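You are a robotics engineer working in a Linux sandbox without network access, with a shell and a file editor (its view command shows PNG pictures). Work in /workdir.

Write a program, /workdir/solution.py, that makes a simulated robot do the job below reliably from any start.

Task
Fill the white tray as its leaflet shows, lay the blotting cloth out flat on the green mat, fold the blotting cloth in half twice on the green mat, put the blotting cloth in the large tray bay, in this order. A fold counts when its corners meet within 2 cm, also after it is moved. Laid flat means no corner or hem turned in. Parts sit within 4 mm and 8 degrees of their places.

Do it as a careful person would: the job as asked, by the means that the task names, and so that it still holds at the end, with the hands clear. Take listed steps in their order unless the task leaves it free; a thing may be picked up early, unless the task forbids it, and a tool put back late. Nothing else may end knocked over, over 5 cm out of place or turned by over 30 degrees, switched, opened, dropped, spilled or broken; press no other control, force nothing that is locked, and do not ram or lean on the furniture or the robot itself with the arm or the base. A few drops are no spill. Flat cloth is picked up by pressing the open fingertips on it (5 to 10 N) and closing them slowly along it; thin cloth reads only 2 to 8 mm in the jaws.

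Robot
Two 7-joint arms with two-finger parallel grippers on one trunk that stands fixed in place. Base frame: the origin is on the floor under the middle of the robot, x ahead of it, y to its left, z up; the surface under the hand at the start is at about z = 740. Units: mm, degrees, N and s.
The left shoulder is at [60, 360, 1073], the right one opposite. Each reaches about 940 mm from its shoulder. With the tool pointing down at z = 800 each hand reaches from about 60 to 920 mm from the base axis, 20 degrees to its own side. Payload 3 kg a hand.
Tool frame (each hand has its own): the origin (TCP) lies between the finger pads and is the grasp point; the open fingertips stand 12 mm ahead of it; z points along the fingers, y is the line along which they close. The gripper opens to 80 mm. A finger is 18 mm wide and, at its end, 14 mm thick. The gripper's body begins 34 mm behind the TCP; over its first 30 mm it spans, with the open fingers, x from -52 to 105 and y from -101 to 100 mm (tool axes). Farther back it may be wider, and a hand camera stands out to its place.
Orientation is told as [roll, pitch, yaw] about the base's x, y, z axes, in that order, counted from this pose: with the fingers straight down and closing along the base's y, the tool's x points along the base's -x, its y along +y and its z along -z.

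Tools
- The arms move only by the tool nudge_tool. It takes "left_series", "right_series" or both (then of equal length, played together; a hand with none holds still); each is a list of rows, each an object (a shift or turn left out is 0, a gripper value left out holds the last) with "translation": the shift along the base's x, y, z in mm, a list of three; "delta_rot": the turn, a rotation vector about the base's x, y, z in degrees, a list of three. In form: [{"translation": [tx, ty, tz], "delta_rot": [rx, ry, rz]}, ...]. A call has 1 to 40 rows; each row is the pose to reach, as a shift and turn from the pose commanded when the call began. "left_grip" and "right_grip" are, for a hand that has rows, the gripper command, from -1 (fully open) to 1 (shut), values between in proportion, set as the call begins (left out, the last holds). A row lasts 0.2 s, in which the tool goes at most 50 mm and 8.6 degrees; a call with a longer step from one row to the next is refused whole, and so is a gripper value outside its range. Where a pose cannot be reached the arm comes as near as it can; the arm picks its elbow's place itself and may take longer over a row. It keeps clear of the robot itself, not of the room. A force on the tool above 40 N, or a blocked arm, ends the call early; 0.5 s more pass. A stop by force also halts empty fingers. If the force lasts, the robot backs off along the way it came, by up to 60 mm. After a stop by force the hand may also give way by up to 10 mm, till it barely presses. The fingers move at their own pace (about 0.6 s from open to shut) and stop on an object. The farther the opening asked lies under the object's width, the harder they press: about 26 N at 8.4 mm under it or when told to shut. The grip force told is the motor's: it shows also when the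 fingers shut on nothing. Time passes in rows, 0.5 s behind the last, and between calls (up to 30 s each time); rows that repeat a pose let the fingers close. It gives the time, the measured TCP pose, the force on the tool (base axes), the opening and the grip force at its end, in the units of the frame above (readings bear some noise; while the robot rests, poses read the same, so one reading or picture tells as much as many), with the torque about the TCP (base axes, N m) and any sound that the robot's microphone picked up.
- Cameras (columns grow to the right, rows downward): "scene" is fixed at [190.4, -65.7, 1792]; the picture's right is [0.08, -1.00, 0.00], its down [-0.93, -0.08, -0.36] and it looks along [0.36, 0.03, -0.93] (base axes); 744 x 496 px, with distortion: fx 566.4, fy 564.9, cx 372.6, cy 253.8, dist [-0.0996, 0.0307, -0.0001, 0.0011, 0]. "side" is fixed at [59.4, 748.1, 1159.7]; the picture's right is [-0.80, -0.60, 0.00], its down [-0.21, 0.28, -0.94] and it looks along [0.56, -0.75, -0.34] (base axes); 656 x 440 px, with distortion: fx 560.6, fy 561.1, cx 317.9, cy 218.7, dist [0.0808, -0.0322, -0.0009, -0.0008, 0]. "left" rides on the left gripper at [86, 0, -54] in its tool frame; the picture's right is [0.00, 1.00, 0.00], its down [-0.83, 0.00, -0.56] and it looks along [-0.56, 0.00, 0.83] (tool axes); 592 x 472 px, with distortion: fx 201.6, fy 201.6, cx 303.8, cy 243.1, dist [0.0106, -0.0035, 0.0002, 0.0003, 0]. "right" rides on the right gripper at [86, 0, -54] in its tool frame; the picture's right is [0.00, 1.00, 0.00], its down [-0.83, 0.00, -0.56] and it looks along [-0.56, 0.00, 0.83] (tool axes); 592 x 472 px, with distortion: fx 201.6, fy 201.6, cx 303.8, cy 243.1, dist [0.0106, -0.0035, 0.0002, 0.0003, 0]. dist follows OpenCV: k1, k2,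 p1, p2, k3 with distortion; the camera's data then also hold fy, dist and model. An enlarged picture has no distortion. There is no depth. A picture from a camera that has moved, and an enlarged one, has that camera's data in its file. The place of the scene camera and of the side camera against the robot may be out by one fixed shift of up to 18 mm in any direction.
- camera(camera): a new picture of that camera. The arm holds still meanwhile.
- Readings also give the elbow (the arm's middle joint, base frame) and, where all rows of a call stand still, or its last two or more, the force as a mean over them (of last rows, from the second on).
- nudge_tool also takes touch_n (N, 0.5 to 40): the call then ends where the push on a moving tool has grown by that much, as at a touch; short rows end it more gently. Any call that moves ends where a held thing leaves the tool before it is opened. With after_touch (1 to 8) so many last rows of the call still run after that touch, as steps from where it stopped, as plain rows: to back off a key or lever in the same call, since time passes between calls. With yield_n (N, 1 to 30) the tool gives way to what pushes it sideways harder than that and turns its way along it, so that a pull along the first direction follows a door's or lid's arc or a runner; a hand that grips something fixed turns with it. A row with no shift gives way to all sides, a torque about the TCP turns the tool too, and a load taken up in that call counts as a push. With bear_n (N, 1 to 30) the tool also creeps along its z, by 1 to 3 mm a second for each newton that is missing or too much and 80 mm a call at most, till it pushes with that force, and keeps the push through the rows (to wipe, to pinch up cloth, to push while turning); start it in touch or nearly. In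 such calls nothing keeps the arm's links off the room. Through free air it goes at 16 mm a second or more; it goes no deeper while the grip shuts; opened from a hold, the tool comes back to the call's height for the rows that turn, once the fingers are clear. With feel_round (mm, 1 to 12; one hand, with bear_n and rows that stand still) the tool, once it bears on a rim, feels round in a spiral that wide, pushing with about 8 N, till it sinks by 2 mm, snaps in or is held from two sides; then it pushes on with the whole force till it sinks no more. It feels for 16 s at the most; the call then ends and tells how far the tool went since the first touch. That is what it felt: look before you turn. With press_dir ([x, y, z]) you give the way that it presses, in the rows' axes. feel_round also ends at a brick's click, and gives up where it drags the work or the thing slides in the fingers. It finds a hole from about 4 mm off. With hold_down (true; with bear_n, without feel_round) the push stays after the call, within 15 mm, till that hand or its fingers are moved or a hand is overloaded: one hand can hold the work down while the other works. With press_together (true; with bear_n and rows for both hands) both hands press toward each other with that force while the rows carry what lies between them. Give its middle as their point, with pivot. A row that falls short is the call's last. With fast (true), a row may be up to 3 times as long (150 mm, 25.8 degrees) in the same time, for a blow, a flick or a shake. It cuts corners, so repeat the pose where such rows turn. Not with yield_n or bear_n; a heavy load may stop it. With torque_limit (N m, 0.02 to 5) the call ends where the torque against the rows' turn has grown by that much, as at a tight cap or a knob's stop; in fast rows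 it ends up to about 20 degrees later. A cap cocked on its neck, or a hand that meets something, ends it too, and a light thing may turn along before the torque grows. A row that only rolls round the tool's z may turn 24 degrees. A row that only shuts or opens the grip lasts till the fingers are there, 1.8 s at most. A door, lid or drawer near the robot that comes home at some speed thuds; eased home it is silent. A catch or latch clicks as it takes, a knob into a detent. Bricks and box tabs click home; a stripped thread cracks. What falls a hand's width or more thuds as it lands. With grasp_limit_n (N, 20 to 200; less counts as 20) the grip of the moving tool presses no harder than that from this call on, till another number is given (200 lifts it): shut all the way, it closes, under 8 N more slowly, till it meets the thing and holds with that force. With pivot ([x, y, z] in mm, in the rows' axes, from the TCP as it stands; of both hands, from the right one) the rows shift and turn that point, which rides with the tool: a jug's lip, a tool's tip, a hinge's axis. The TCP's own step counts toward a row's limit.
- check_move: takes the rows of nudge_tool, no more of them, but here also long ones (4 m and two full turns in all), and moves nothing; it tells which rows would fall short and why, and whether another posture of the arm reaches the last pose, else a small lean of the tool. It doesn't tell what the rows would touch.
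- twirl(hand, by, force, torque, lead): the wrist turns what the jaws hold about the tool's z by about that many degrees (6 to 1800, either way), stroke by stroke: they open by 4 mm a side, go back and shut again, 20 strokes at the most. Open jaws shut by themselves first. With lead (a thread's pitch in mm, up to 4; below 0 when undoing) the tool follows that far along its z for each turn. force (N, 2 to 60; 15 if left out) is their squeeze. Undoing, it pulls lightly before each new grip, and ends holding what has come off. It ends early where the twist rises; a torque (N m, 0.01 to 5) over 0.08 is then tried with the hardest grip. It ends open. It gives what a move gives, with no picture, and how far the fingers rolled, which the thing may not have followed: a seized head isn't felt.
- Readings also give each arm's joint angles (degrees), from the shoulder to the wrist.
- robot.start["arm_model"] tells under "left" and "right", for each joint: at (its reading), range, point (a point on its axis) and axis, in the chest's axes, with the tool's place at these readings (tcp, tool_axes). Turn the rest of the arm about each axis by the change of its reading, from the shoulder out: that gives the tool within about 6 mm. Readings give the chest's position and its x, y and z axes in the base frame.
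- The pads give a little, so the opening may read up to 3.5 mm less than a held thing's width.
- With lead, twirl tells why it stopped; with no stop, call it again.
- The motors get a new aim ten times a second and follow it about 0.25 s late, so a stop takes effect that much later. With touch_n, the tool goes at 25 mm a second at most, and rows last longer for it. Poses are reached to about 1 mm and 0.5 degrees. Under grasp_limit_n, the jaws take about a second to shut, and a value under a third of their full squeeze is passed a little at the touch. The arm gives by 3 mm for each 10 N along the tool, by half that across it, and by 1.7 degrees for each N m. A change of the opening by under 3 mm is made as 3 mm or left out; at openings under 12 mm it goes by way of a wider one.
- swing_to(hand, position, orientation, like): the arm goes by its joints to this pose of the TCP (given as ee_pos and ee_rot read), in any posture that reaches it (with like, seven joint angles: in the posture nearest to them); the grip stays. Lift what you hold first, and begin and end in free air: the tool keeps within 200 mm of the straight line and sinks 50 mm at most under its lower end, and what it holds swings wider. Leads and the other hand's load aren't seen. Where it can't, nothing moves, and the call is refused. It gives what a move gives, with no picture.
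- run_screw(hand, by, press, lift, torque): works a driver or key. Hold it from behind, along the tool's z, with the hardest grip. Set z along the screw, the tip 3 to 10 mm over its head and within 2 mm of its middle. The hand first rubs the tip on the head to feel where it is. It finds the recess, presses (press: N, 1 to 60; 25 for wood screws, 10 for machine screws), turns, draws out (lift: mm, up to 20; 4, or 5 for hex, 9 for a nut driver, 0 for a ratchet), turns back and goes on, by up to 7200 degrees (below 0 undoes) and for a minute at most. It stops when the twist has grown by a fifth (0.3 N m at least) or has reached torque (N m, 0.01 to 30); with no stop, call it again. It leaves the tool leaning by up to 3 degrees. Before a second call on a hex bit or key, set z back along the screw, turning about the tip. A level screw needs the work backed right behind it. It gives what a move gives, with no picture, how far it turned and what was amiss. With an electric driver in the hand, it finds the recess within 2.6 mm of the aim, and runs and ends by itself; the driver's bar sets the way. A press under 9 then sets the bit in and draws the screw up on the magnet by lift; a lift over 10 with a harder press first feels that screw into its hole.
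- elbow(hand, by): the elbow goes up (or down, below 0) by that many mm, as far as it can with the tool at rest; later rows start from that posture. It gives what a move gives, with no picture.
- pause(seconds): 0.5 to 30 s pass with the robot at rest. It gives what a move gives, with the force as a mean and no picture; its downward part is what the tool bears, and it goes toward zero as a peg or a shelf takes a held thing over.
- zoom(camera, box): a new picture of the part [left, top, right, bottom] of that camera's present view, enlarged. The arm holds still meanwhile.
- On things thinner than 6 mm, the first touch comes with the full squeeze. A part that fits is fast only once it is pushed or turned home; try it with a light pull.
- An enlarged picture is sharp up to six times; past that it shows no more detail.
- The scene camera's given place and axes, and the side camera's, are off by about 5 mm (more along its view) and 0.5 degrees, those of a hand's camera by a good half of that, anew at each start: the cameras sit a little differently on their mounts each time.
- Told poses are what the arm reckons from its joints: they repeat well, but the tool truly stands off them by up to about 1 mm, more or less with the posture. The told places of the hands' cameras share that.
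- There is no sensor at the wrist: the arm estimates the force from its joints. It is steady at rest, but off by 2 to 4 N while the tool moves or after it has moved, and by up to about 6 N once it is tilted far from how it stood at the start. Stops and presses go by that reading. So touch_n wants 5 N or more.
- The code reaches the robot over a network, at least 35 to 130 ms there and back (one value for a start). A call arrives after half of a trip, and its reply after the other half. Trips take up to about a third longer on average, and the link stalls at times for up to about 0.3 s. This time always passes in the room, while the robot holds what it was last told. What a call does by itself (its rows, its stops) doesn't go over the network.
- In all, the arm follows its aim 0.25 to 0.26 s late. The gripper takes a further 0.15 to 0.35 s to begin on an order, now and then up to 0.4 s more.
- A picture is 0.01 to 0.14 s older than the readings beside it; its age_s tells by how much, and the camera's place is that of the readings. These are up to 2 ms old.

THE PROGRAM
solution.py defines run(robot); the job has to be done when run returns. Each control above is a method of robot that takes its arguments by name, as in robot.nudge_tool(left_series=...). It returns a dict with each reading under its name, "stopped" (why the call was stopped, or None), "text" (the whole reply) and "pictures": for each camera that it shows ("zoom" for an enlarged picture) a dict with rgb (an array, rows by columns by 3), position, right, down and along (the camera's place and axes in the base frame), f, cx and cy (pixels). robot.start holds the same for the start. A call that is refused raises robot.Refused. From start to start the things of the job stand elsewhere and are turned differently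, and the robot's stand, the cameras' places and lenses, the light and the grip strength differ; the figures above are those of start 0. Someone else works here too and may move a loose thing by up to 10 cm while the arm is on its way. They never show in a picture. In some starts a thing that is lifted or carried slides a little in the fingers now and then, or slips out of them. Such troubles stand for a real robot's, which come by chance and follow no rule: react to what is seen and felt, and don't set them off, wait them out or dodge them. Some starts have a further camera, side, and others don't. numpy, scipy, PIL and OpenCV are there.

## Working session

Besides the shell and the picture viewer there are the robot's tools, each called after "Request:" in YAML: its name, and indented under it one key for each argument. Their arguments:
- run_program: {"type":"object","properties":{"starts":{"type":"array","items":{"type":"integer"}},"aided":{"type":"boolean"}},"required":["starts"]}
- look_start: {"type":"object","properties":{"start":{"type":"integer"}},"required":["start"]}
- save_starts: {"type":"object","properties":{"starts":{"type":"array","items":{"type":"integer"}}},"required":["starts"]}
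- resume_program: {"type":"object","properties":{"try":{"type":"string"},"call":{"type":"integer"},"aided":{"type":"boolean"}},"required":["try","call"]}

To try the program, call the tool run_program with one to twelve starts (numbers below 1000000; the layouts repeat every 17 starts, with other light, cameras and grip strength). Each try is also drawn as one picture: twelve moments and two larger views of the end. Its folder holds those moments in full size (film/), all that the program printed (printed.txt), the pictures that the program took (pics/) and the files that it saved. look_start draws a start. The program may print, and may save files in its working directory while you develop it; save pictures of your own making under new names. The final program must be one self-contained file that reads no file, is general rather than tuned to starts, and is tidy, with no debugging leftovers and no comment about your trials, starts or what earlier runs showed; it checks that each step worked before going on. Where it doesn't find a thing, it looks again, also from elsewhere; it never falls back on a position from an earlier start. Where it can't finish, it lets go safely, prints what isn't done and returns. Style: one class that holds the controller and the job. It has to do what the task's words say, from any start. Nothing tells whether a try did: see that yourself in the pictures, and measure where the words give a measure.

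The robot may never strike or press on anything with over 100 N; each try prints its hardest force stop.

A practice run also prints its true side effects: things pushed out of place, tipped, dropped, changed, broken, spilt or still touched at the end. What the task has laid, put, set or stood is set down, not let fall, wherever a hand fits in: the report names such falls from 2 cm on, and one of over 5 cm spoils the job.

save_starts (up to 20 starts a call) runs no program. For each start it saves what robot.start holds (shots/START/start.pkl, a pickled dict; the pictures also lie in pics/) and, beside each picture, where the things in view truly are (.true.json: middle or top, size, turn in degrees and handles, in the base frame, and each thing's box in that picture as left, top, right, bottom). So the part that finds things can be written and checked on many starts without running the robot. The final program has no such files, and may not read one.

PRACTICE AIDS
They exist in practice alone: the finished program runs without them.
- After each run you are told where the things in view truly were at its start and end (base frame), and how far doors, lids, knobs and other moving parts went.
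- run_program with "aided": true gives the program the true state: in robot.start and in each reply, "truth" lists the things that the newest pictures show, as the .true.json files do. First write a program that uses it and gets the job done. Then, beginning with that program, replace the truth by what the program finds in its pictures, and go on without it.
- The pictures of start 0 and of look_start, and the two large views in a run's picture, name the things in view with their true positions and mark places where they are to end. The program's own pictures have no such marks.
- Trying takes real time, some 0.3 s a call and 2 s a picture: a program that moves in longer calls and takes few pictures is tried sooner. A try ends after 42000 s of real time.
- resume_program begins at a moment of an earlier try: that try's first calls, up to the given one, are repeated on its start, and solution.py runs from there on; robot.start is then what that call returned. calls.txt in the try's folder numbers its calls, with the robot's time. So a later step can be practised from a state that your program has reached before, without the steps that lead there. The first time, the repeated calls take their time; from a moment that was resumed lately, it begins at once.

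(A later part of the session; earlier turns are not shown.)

```bash
cd /workdir; ls dev; wc -l dev/p*.py
```

```text
b0.sh
b1.sh
b2.sh
base.py
edge.py
kin.py
last.sh
layouts.pkl
lv.py
meas1.py
meas2.py
mk.sh
mont.py
off.py
offp.py
offv.py
old_p5.py
p0_head.py
p1_shapes.py
p2_motion.py
p3_vision.py
p4_look.py
p5_cloth.py
p6_parts.py
p7_main.py
t_aid.py
t_butt.py
t_cal.py
t_cloth1.py
t_cloth2.py
t_cloth3.py
t_dry.py
t_f2.py
t_fill.py
t_fold.py
t_fold2.py
t_head.py
t_head2.py
t_pack.py
t_pinch.py
t_pinch2.py
truth.py
   85 dev/p0_head.py
  109 dev/p1_shapes.py
  140 dev/p2_motion.py
  251 dev/p3_vision.py
  177 dev/p4_look.py
  212 dev/p5_cloth.py
  276 dev/p6_parts.py
    9 dev/p7_main.py
 1259 total
```

```bash
cd /workdir; cat dev/p0_head.py dev/p1_shapes.py dev/p2_motion.py
```

```text
"""Fill the build-up tray, lay the blotting cloth flat, fold it twice and put it in the tray."""
from contextlib import suppress
from functools import partial
from itertools import product

import cv2
import numpy as np
from scipy.optimize import least_squares
from scipy.spatial.transform import Rotation

# Units: mm, degrees, N. A pose is a pair (position, rotation matrix) in the base frame.
HANDS = ("left", "right")
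UP = np.array([0.0, 0.0, 1.0])
DOWN = np.diag([-1.0, 1.0, -1.0])   # tool axes with the fingers straight down
BENCH = 740.0                       # height of the bench top
TIP = 12.3                          # fingertips ahead of the TCP

# Arm: wrist centre behind and beside the TCP, its reach, and the middle of the hand's roll range.
WRIST_BACK, WRIST_SIDE, WRIST_REACH = 207.0, 88.0, 712.0
ROLL_MIDDLE = {"left": -45.0, "right": 45.0}
ROLL_SPAN = 150.0
PARK = {"left": (290.0, 600.0, 1060.0), "right": (290.0, -660.0, 1060.0)}

# Cloth: its side, the jaws' opening for a pinch, and how far from a side edge the pinch is made.
CLOTH, PINCH, PINCH_SIDE = 270.0, 38.0, 14.0


class Unfinished(Exception):
    """A step could not be done."""


def other(hand):
    return HANDS[hand == "left"]


def unit(v):
    v = np.asarray(v, float)
    return v / np.linalg.norm(v)


def norm(v):
    return float(np.linalg.norm(v))


def turn(vector):
    """Rotation matrix of a rotation vector in degrees."""
    return Rotation.from_rotvec(np.radians(vector)).as_matrix()


def turn_vector(rot):
    return np.degrees(Rotation.from_matrix(rot).as_rotvec())


def wrap(angle, period=360.0):
    return (angle + period / 2) % period - period / 2


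def heading(v):
    return float(np.degrees(np.arctan2(v[1], v[0])))


def toward(angle):
    return np.array([np.cos(np.radians(angle)), np.sin(np.radians(angle)), 0.0])


def at_height(point, z):
    return np.array([point[0], point[1], z], float)


def ease(t):
    return t * t * (3 - 2 * t)


def tool_rot(yaw, lean=(0.0, 0.0)):
    """Tool axes for a yaw and a lean (degrees by which the fingers point toward +x and +y)."""
    return turn([lean[1], -lean[0], 0.0]) @ turn(UP * yaw) @ DOWN


def yaw_and_lean(rot):
    """Inverse of tool_rot."""
    z = rot[:, 2]
    side = max(np.hypot(z[0], z[1]), 1e-9)
    lean = z[:2] / side * np.degrees(np.arctan2(side, -z[2]))
    return heading(-(turn([lean[1], -lean[0], 0.0]).T @ rot)[:, 0]), lean

def placed(x, y, yaw, z=BENCH):
    """The pose of a thing that stands level."""
    return np.array([x, y, z], float), turn(UP * yaw)


def carry(pose, points):
    """Points of a thing's own frame, in the base frame."""
    return np.asarray(points, float) @ pose[1].T + pose[0]


def local(pose, points):
    return (np.asarray(points, float) - pose[0]) @ pose[1]


def chain(a, b):
    """Pose b, given in the frame of pose a, in the base frame."""
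    return carry(a, b[0]), a[1] @ b[1]


def inverse(pose):
    return -pose[0] @ pose[1], pose[1].T


def line(a, b, step=4.0):
    """Points along a line, each followed by the line's direction."""
    a, b = np.array(a, float), np.array(b, float)
    count = max(2, int(round(norm(b - a) / step)) + 1)
    return np.c_[np.linspace(a, b, count), np.tile(unit(b - a), (count, 1))]


def rectangle(length, width, z, centre=(0.0, 0.0), step=4.0, trim=0.0):
    """A level rectangle, run round anticlockwise."""
    corners = np.array([[-1, -1, 0], [1, -1, 0], [1, 1, 0], [-1, 1, 0]]) * [length / 2, width / 2, 0]
    corners = corners + [*centre, z]
    sides = zip(corners, np.roll(corners, -1, axis=0))
    return np.vstack([line(a + trim * unit(b - a), b - trim * unit(b - a), step) for a, b in sides])


def circle(radius, z, centre=(0.0, 0.0), count=40):
    angle = np.arange(count) * 2 * np.pi / count
    c, s = np.cos(angle), np.sin(angle)
    return np.c_[centre[0] + radius * c, centre[1] + radius * s, 0 * c + z, -s, c, 0 * c]


def hull_points(*outlines):
    return np.vstack(outlines)[:, :3]


# The things in their own frames (origin in the middle of the underside).
TRAY_SIZE, TRAY_FLOOR, TRAY_WALL = (204.0, 310.0), 4.0, 13.7
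POCKET, RING, BAY = (-40.0, -84.0), (58.0, -84.0), (0.0, 54.0)
PLACES = {"plate": (*POCKET, TRAY_FLOOR), "cup": (*RING, TRAY_FLOOR), "brush": (0.0, -134.5, 21.7)}
MAT_SIZE = (390.0, 400.0)
WORK_MIDDLE, WORK_HALF = (90.0, 250.0, 0.0), (320.0, 480.0)   # the bench's working area, from the mat
LEAFLET_SLOPE = 0.565
SOLIDS = {
    "tray": hull_points(
        rectangle(204, 310, TRAY_WALL), rectangle(196, 302, TRAY_WALL),
        rectangle(196, 4, TRAY_WALL, (0, -45)), rectangle(98, 68, 8.5, POCKET), circle(30, 10.5, RING),
        *(rectangle(8, 25, z, (u, -134.5)) for u in (-60, 35) for z in (15, 25))),
    "plate": hull_points(*(rectangle(85, 55, z) for z in (1, 8, 15)), rectangle(55, 28, 15)),
    "cup": hull_points(*(circle(22.5 + z / 20, z) for z in (1, 10, 20, 30, 40, 50)), circle(12, 50)),
    "rest": hull_points(rectangle(115, 32, 7),
                        *(rectangle(10, 30, z, (u, 0)) for u in (-47, 47) for z in (15, 25))),
    "brush": hull_points(*(line((-85, y, z), (85, y, z)) for y, z in ((-4, 0), (4, 0), (0, 4), (0, -4)))),
    "leaflet": hull_points(*(line((z * LEAFLET_SLOPE, -210, z), (z * LEAFLET_SLOPE, 210, z), 8)
                             for z in range(0, 265, 8))),
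}


# For each part: its width in the jaws, their opening to take it, and their opening to let it go.
JAWS = {"plate": (55, 70, 63), "cup": (49, 72, 62), "brush": (8, 20, 18)}


def gripper_boxes(opening):
    """The gripper as boxes (low corner, high corner) in its tool frame, for y >= 0; fingers first."""
    half = opening / 2
    return np.array([
        [[-9, half, -8], [9, half + 14.5, TIP]],
        [[-10, half, -24], [10, half + 21, -8]],
        [[-11, half, -36], [11, half + 26, -24]],
        [[-15, 0, -43], [15, 98, -35]],
        [[-20, 0, -113], [20, 103, -43]],
        [[-56, 0, -86], [-20, 20, -46]],
        [[20, 0, -90], [110, 14, -50]],
        [[-50, 0, -260], [50, 50, -113]]], float)


def clearance(pose, opening, points):
    """Least distance between the gripper and the points; negative where they reach into it."""
    near = local(pose, points)
    near = near[(np.abs(near[:, :2]) < 150).all(axis=1)]
    if not len(near):
        return 40.0
    near[:, 1] = np.abs(near[:, 1])
    boxes = gripper_boxes(opening)
    gaps = np.maximum(boxes[:, None, 0] - near, near - boxes[:, None, 1])
    inside = gaps.max(axis=2)
    return min(40.0, float(np.where(inside < 0, inside, np.linalg.norm(gaps.clip(0), axis=2)).min()))


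def lowest(pose, opening):
    """Heights of the fingers' lowest point and of the body's."""
    boxes, up = gripper_boxes(opening), pose[1][2].copy()
    up[1] = -abs(up[1])
    heights = pose[0][2] + np.minimum(boxes[:, 0] * up, boxes[:, 1] * up).sum(axis=1)
    return heights[0], heights[2:].min()



    # ---------------------------------------------------------------- moving the arms

    def pose(self, hand):
        """The measured pose of a hand."""
        rot = Rotation.from_euler("xyz", self.state[hand + "_ee_rot"], degrees=True).as_matrix()
        return np.array(self.state[hand + "_ee_pos"], float), rot @ DOWN

    def width(self, hand):
        return float(self.state[hand + "_width"])

    def roll(self, hand, point, yaw):
        """How far a yaw lies from the middle of the wrist's range at that point."""
        return wrap(yaw - heading(point - self.shoulder[hand]) - ROLL_MIDDLE[hand])

    def spare_reach(self, hand, pose):
        """How much farther the arm could stretch at that pose."""
        z = pose[1][:, 2]
        arm = pose[0] - WRIST_BACK * z - self.shoulder[hand]
        along = arm @ z
        return WRIST_REACH - np.hypot(along, norm(arm - along * z) - WRIST_SIDE)

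    def reaches(self, hand, pose):
        return (self.spare_reach(hand, pose) > 0
                and abs(self.roll(hand, pose[0], yaw_and_lean(pose[1])[0])) < ROLL_SPAN)

    def leaned(self, hand, point, yaw, lean=(0.0, 0.0), spare=4.0):
        """The pose at that point, leaning outward by no more than the arm's reach demands."""
        out = unit((point - self.shoulder[hand])[:2])
        for extra in np.arange(0.0, 45.0, 0.5):
            pose = point, tool_rot(yaw, np.asarray(lean) + extra * out)
            if self.spare_reach(hand, pose) > spare:
                break
        return pose

    def between(self, hand, a, b, shares):
        """Poses from a to b, the wrist rolling the way that its range allows."""
        (yaw_a, lean_a), (yaw_b, lean_b) = yaw_and_lean(a[1]), yaw_and_lean(b[1])
        swing = heading(b[0] - self.shoulder[hand]) - heading(a[0] - self.shoulder[hand])
        by = self.roll(hand, b[0], yaw_b) - self.roll(hand, a[0], yaw_a) + swing
        if abs(wrap(by)) < 15:
            by = wrap(by)
        return [(a[0] + s * (b[0] - a[0]), tool_rot(yaw_a + s * by, lean_a + s * (lean_b - lean_a)))
                for s in shares]

    def row_count(self, hand, a, b, step):
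        probe = [a] + self.between(hand, a, b, np.arange(1, 9) / 8)
        angle = sum(norm(turn_vector(q[1] @ p[1].T)) for p, q in zip(probe, probe[1:]))
        return int(max(1, np.ceil(norm(b[0] - a[0]) / step), np.ceil(angle / 7.8)))

    def route(self, hand, goals, step):
        """Rows that lead from the commanded pose through the goals."""
        path = [self.aim[hand]]
        for goal in goals:
            count = self.row_count(hand, path[-1], goal, step)
            path += self.between(hand, path[-1], goal, np.arange(1, count + 1) / count)
        return path[1:]

    def rows(self, hand, path):
        point, rot = self.aim[hand]
        return [{"translation": (p - point).tolist(), "delta_rot": turn_vector(r @ rot.T).tolist()}
                for p, r in path]

    def play(self, paths, opening=None, **options):
        """Run the hands through their paths together. Returns False if they did not get to the end."""
        count = max(len(path) for path in paths.values())
        paths = {h: [self.aim[h]] + path + path[-1:] * (count - len(path)) for h, path in paths.items()}
        fine = {h: [] for h in paths}
        for i in range(count):
            pieces = max(self.row_count(h, p[i], p[i + 1], 49.0) for h, p in paths.items())
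            for h, p in paths.items():
                fine[h] += self.between(h, p[i], p[i + 1], np.arange(1, pieces + 1) / pieces)
        if opening is not None:
            options.update({h + "_grip": float(np.clip(1 - opening / 40, -1, 1)) for h in paths})
        total = len(next(iter(fine.values())))
        size = int(np.ceil(total / np.ceil(total / 40)))
        for first in range(0, total, size):
            part = {h: path[first:first + size] for h, path in fine.items()}
            series = {h + "_series": self.rows(h, path) for h, path in part.items()}
            self.state = self.robot.nudge_tool(**series, **options)
            stopped = self.state["stopped"] is not None
            stopped |= any(norm(self.pose(h)[0] - path[-1][0]) > 14 for h, path in part.items())
            stopped |= "out of reach" in self.state["text"]
            for h, path in part.items():
                self.aim[h] = self.pose(h) if stopped else path[-1]
            if stopped:
                return False
        return True

    def move(self, goals, step=45.0, **options):
        """Move hands straight to a pose, or through a list of poses."""
        paths = {h: self.route(h, g if isinstance(g, list) else [g], step) for h, g in goals.items()}
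        return self.play(paths, **options)

    def shift(self, hands, by, step=45.0, **options):
        return self.move({h: (self.aim[h][0] + by, self.aim[h][1]) for h in hands}, step, **options)

    def grip(self, hands, opening, rows=1):
        """Open the jaws to a width, or shut them (0), standing still."""
        self.play({h: [self.aim[h]] * rows for h in hands}, opening, grasp_limit_n=40)

    def travel(self, goals, height=BENCH + 170, **options):
        """Go up, across and down to the goals."""
        routes = {}
        for hand, goal in goals.items():
            point, rot = self.aim[hand]
            routes[hand] = [goal]
            if goal[0][2] < height:
                routes[hand].insert(0, (self.above(goal[0], height), goal[1]))
            if point[2] < height:
                routes[hand].insert(0, (self.above(point, height), rot))
        return self.move(routes, 48.0, **options)

    @staticmethod
    def above(point, height):
        return at_height(point, height)

    def park(self, hands=HANDS):
        """Take hands out of the scene camera's view of the bench."""
        goals = {}
        for hand in hands:
            point = np.array(PARK[hand])
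            if norm(self.aim[hand][0] - point) > 20:
                yaw = heading(point - self.shoulder[hand]) + ROLL_MIDDLE[hand]
                now = self.roll(hand, self.aim[hand][0], yaw_and_lean(self.aim[hand][1])[0])
                goals[hand] = point, tool_rot(yaw + np.clip(now, -70, 70))
        if goals and not self.travel(goals):
            for hand, goal in goals.items():
                self.raise_elbows([hand])
                self.travel({hand: goal})
        self.raise_elbows(hands)

    def raise_elbows(self, hands=HANDS):
        """Bring elbows that have drifted sideways back up, the tools at rest."""
        for hand in hands:
            point, rot = self.pose(hand)
            side = unit(np.cross(UP, point - WRIST_BACK * rot[:, 2] - self.shoulder[hand]))
            if abs((self.state[hand + "_elbow"] - self.shoulder[hand]) @ side) > 110:
                self.state = self.robot.elbow(hand=hand, by=300)
```

```bash
cd /workdir; cat dev/p3_vision.py
```

```text
def flipped(edges):
    return edges * [1, 1, 1, -1, -1, -1]


def brush_side(side):
    """One flank of the brush's yellow handle, which thickens toward the tip (+x)."""
    s = np.arange(-82.0, 29.0, 3.0)
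    radius = np.interp(s, [-85, -60, -30, 0, 31], [2.6, 3.3, 3.95, 4.5, 4.5])
    return np.c_[s, side * radius, 0 * s, 0 * s - side, 0 * s, 0 * s]


BENCH_TO_TRAY = np.array([0.79, 0.815, 0.835])   # colour of the bench against the tray's floor

# What each thing looks like: a shade (see below), the height of its chief edges, and its edges,
# each running with the brighter side on its left.
LOOKS = {
    "mat": ("grey", 0.0, flipped(rectangle(*MAT_SIZE, 0, step=8, trim=10))),
    "tray": ("grey", TRAY_WALL, np.vstack([
        rectangle(204, 310, TRAY_WALL, trim=6), flipped(rectangle(196, 302, TRAY_WALL, trim=6)),
        line((-92, -47, 13.5), (92, -47, 13.5)), line((92, -43, 13.5), (-92, -43, 13.5)),
        rectangle(98, 68, 8.5, POCKET, 6, 10), circle(30, 10.5, RING, 30)])),
    "plate": ("blue", 15.0, np.vstack([
        rectangle(85, 55, 15, step=2, trim=7),
        *(circle(10.3, 15, (u, v), 14) for u in (-27, 0, 27) for v in (-12.5, 12.5))])),
    "cup": ("metal", 50.0, np.vstack([flipped(circle(23.8, 50, count=60)), circle(25.2, 50, count=20)])),
    "brush": ("yellow", 0.0, np.vstack([
        brush_side(1), brush_side(-1),
        line((-85, 1.2, 0), (-85, -1.2, 0), 0.5), line((31, -2.5, 0), (31, 2.5, 0), 1)])),
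    "rest": ("brown", 7.0, rectangle(115, 32, 6, step=3, trim=4)),
    "leaflet": ("grey", 0.0, np.vstack([
        line((0, 205, 1), (0, -205, 1)),
        line((3, -210, 5), (20, -210, 35), 2), line((20, 210, 35), (3, 210, 5), 2)])),
}


def shade(view, name):
    """A picture in which one kind of surface is bright; colours count with the bench as (1, 1, 1)."""
    if name not in view["shades"]:
        r, g, b = np.moveaxis(view["rgb"] / view["white"], 2, 0)
        level = (r + g + b) / 3 + 0.08
        image = {
            "grey": lambda: np.log(level),
            "metal": lambda: np.log(level.clip(0, 1.25)),
            "blue": lambda: ((b - np.maximum(r, g)) / level * 6).clip(0, 1) * (1.05 - level).clip(0.2),
            "yellow": lambda: ((g - b) / level - 0.25).clip(0, 0.7),
            "brown": lambda: ((r - b) / level).clip(0, 0.6),
            "teal": lambda: np.minimum((g - r - (b - g).clip(0)) / level * 3.6, (b - 0.3) / 0.55).clip(0, 1),
        }[name]()
        image = cv2.GaussianBlur(image.astype(np.float32), (0, 0), 0.7)
        image[view["hidden"]] = np.nan
        view["shades"][name] = image
    return view["shades"][name]


def hiding(view, solids):
    """The view without what these solids, each given by points, cover in it."""
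    hidden = view["hidden"].astype(np.uint8)
    for points in solids:
        cv2.fillConvexPoly(hidden, cv2.convexHull(project(view, points).clip(-4000, 4000).astype(np.int32)), 1)
    return dict(view, hidden=hidden > 0, shades={})


def corrected(view, error):
    """The view with its camera shifted and turned on its mount."""
    place, axes = view["told"]
    mount = view["mount"]
    return dict(view, place=place + mount @ error[:3], axes=turn(mount @ error[3:]) @ axes)


def project(view, points):
    """Pixels (column, row) of points in the base frame."""
    x, y, z = np.moveaxis((points - view["place"]) @ view["axes"], -1, 0)
    x, y = x / np.maximum(z, 1), y / np.maximum(z, 1)
    k1, k2, p1, p2, k3 = view["lens"]
    r = np.minimum(x * x + y * y, 4)
    gain = 1 + k1 * r + k2 * r ** 2 + k3 * r ** 3
    bent = [x * gain + 2 * p1 * x * y + p2 * (r + 2 * x * x), y * gain + p1 * (r + 2 * y * y) + 2 * p2 * x * y]
    return np.stack(bent, -1) * view["focal"] + view["centre"]


def pixel_size(view, point):
    return max(20.0, float((point - view["place"]) @ view["axes"][:, 2])) / view["focal"][0]


def sample(image, pixels):
    pixels = pixels.astype(np.float32)
    return cv2.remap(image, pixels[..., 0], pixels[..., 1], cv2.INTER_LINEAR, borderValue=np.nan)


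def top_view(views, name, middle, half, cell):
    """A shade as seen from straight above on the middle's level, and the point that each cell shows."""
    steps = [np.arange(-int(h / cell), int(h / cell) + 1) * cell for h in np.broadcast_to(half, 2)]
    grid = middle + np.stack(np.meshgrid(*steps, 0.0, indexing="ij"), -1)[:, :, 0]
    top = np.full(grid.shape[:2], np.nan, np.float32)
    for view in views:
        image, blur = shade(view, name), 0.4 * cell / pixel_size(view, middle)
        if blur > 0.6:
            image = cv2.GaussianBlur(image, (0, 0), blur)
        top = np.where(np.isnan(top), sample(image, project(view, grid)), top)
    return top, grid


def search(views, thing, middle, half, yaws, allowed=None):
    """The level pose near the middle at which a thing's edges best match the views, and its score."""
    name, height, edges = LOOKS[thing]
    size = np.linalg.norm(edges[:, :2], axis=1).max()
    cell = 1.0 if size < 100 else 2.0
    rim = int(size / cell) + 1
    top, grid = top_view(views, name, middle + UP * height, np.add(half, rim * cell), cell)
    slope = np.nan_to_num(np.stack(np.gradient(cv2.GaussianBlur(top, (0, 0), 0.8)), -1))
    slope = (slope / (np.linalg.norm(slope, axis=2, keepdims=True) + 0.04)).astype(np.float32)
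    grid, best = grid[rim:-rim, rim:-rim], (-1.0, None)
    weight = 1.0 if allowed is None else allowed(grid)
    for yaw in yaws:
        rot, pattern = turn(UP * yaw), np.zeros((2 * rim + 1, 2 * rim + 1, 2), np.float32)
        cells = np.round(edges[:, :3] @ rot.T / cell).astype(int) + rim
        np.add.at(pattern, (cells[:, 0], cells[:, 1]), np.cross(UP, edges[:, 3:] @ rot.T)[:, :2])
        scores = cv2.matchTemplate(slope, pattern, cv2.TM_CCORR) / len(edges) * weight
        peak = np.unravel_index(scores.argmax(), scores.shape)
        if scores[peak] > best[0]:
            best = float(scores[peak]), placed(*grid[peak][:2], yaw, middle[2])
    return best


def edges_seen(view, thing, pose):
    """A thing's edges in its own frame; the plate's rim shows only on the sides away from the camera."""
    edges = LOOKS[thing][2]
    if thing != "plate":
        return edges
    rim = (np.abs(edges[:, :2]) > [42, 27]).any(axis=1)
    facing = (np.cross(edges[:, 3:], UP) * (local(pose, view["place"]) - edges[:, :3])).sum(axis=1) > 0
    return edges[~(rim & facing)]


def edge_hits(view, thing, pose, reach):
    """Where edges really lie, up to reach from their places: points, pixels, normals, pixels a mm, share seen."""
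    edges = edges_seen(view, thing, pose)
    points, way = edges[:, :3], edges[:, 3:]
    pixels, ahead, left = (project(view, carry(pose, points + step)) for step in (0, way, np.cross(UP, way)))
    along = (ahead - pixels) / (np.linalg.norm(ahead - pixels, axis=1, keepdims=True) + 1e-9)
    normals = along[:, ::-1] * [1, -1]
    scale = np.abs(((left - pixels) * normals).sum(axis=1))
    limit = np.clip(reach * scale, 1.5, 60)
    steps = np.arange(-2 * int(limit.max()) - 5, 2 * int(limit.max()) + 6) / 2
    across = pixels[:, None] + steps[:, None] * normals[:, None]
    profile = sum(sample(shade(view, LOOKS[thing][0]), across + k * along[:, None]) for k in (-1, 0, 1)) / 3
    rise, steps = profile[:, 4:] - profile[:, :-4], steps[2:-2]
    within = np.abs(steps) <= limit[:, None]
    visible = (np.isfinite(rise) | ~within).all(axis=1)
    rise = np.nan_to_num(rise)
    peak = np.where(within, rise, -1).argmax(axis=1).clip(1, len(steps) - 2)
    before, top, after = (rise[np.arange(len(rise)), peak + k] for k in (-1, 0, 1))
    offset = steps[peak] + 0.25 * (before - after) / np.minimum(before - 2 * top + after, -1e-6)
    good = visible & (top > 0.03) & (top >= np.maximum(before, after))
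    return points[good], (pixels + offset[:, None] * normals)[good], normals[good], scale[good], visible.mean()


def misfit(view, pose, hits, slack):
    """How far the edges lie from their hits, in units of slack (mm), or of a pixel where that is more."""
    points, pixels, normals, scale, _ = hits
    return ((project(view, carry(pose, points)) - pixels) * normals).sum(axis=1) / np.maximum(0.8, slack * scale)


def agreement(views, thing, pose):
    """The share of a thing's visible edges that the views bear out."""
    close = seen = 0.0
    for view in views:
        hits = edge_hits(view, thing, pose, 3.0)
        close += (np.abs(misfit(view, pose, hits, 0.8)) < 1.1).sum() / len(edges_seen(view, thing, pose))
        seen += hits[-1]
    return close / max(seen, 0.35)


def nudged(pose, by):
    """A pose shifted by x, y, z, then pitched and yawed."""
    return pose[0] + by[:3], turn(UP * by[4]) @ pose[1] @ turn([0, by[3], 0])


def fit(views, thing, pose, reaches=(5.0, 2.5, 1.5), rise=1e-3, pitch=1e-3):
    """Fit a thing's pose to its edges in the views; rise and pitch tell how far it may leave its level."""
    spread, by = np.array([10, 10, rise, pitch, 10.0]), np.zeros(5)
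    for reach in reaches:
        hits = [edge_hits(view, thing, nudged(pose, by), reach) for view in views]
        by = spread * least_squares(
            lambda x: np.concatenate([x] + [misfit(view, nudged(pose, x * spread), hit, reach / 4)
                                            for view, hit in zip(views, hits)]),
            by / spread, loss="cauchy", max_nfev=20).x
    return nudged(pose, by)


def find(views, thing, middle, half, yaw=None, allowed=None):
    """A thing's pose within half of the middle, turned about as told or any way; None if it isn't there."""
    step, period = {"tray": (3, 360), "brush": (2, 360), "cup": (360, 360), "leaflet": (1, 0)}.get(thing, (4, 180))
    if thing == "leaflet":
        yaws = range(-20, 21)
    elif yaw is None or thing == "cup":
        yaws = range(0, period, step)
    else:
        yaws = yaw + step * np.arange(-(30 // step), 30 // step + 1)
    poses = [search(views, thing, middle, half, yaws, allowed)[1]]
    if thing == "brush":
        poses.append((carry(poses[0], [-54, 0, 0]), poses[0][1] @ turn(UP * 180)))
    poses = [fit(views, thing, pose) for pose in poses]
    scores = [agreement(views, thing, pose) for pose in poses]
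    return poses[np.argmax(scores)] if max(scores) > 0.58 else None


def fit_cameras(views, poses, errors):
    """Fit the cameras' errors and the things' poses together, so that all views agree."""
    cameras, things = list(errors), list(poses)
    spread = np.concatenate([[15] * 3 + [0.6] * 3 if c == "scene" else [3] * 3 + [0.35] * 3 for c in cameras]
                            + [[20, 20, 1e-3, 1e-3, 3]] * len(things))
    x = np.concatenate([errors[c] for c in cameras] + [np.zeros(5)] * len(things)) / spread

    def unpack(x):
        found = dict(zip(cameras, (x * spread)[:6 * len(cameras)].reshape(-1, 6)))
        moves = (x * spread)[6 * len(cameras):].reshape(-1, 5)
        return found, {thing: nudged(poses[thing], by) for thing, by in zip(things, moves)}

    def pairs(x):
        found, moved = unpack(x)
        for view in views:
            view = corrected(view, found[view["camera"]])
            yield from ((view, thing, pose) for thing, pose in moved.items())

    for reach in (12.0, 7.0, 4.0, 2.5, 1.5, 1.5):
        hits = [edge_hits(*pair, reach) for pair in pairs(x)]
        x = least_squares(
            lambda x: np.concatenate([x] + [misfit(view, pose, hit, reach / 4)
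                                            for (view, _, pose), hit in zip(pairs(x), hits)]),
            x, loss="cauchy", max_nfev=12).x
    return unpack(x)


def cloth_outline(views, middle, half, height=1.0):
    """The outline of the largest cloth-coloured patch near the middle, anticlockwise; None if there is none."""
    top, grid = top_view(views, "teal", at_height(middle, BENCH + height), half, 0.7)
    mask = (cv2.GaussianBlur(np.nan_to_num(top), (0, 0), 1.2) > 0.5).astype(np.uint8)
    mask = cv2.morphologyEx(mask, cv2.MORPH_CLOSE, np.ones((5, 5), np.uint8))
    contours = cv2.findContours(mask, cv2.RETR_EXTERNAL, cv2.CHAIN_APPROX_NONE)[0]
    cells = max(contours, key=cv2.contourArea, default=None)
    if cells is None or cv2.contourArea(cells) < 12000:
        return None
    outline = grid[cells[:, 0, 1], cells[:, 0, 0]] - UP * height
    return outline if area(outline) > 0 else outline[::-1]


def area(outline):
    return np.cross(outline, np.roll(outline, -1, axis=0))[:, 2].sum() / 2
```

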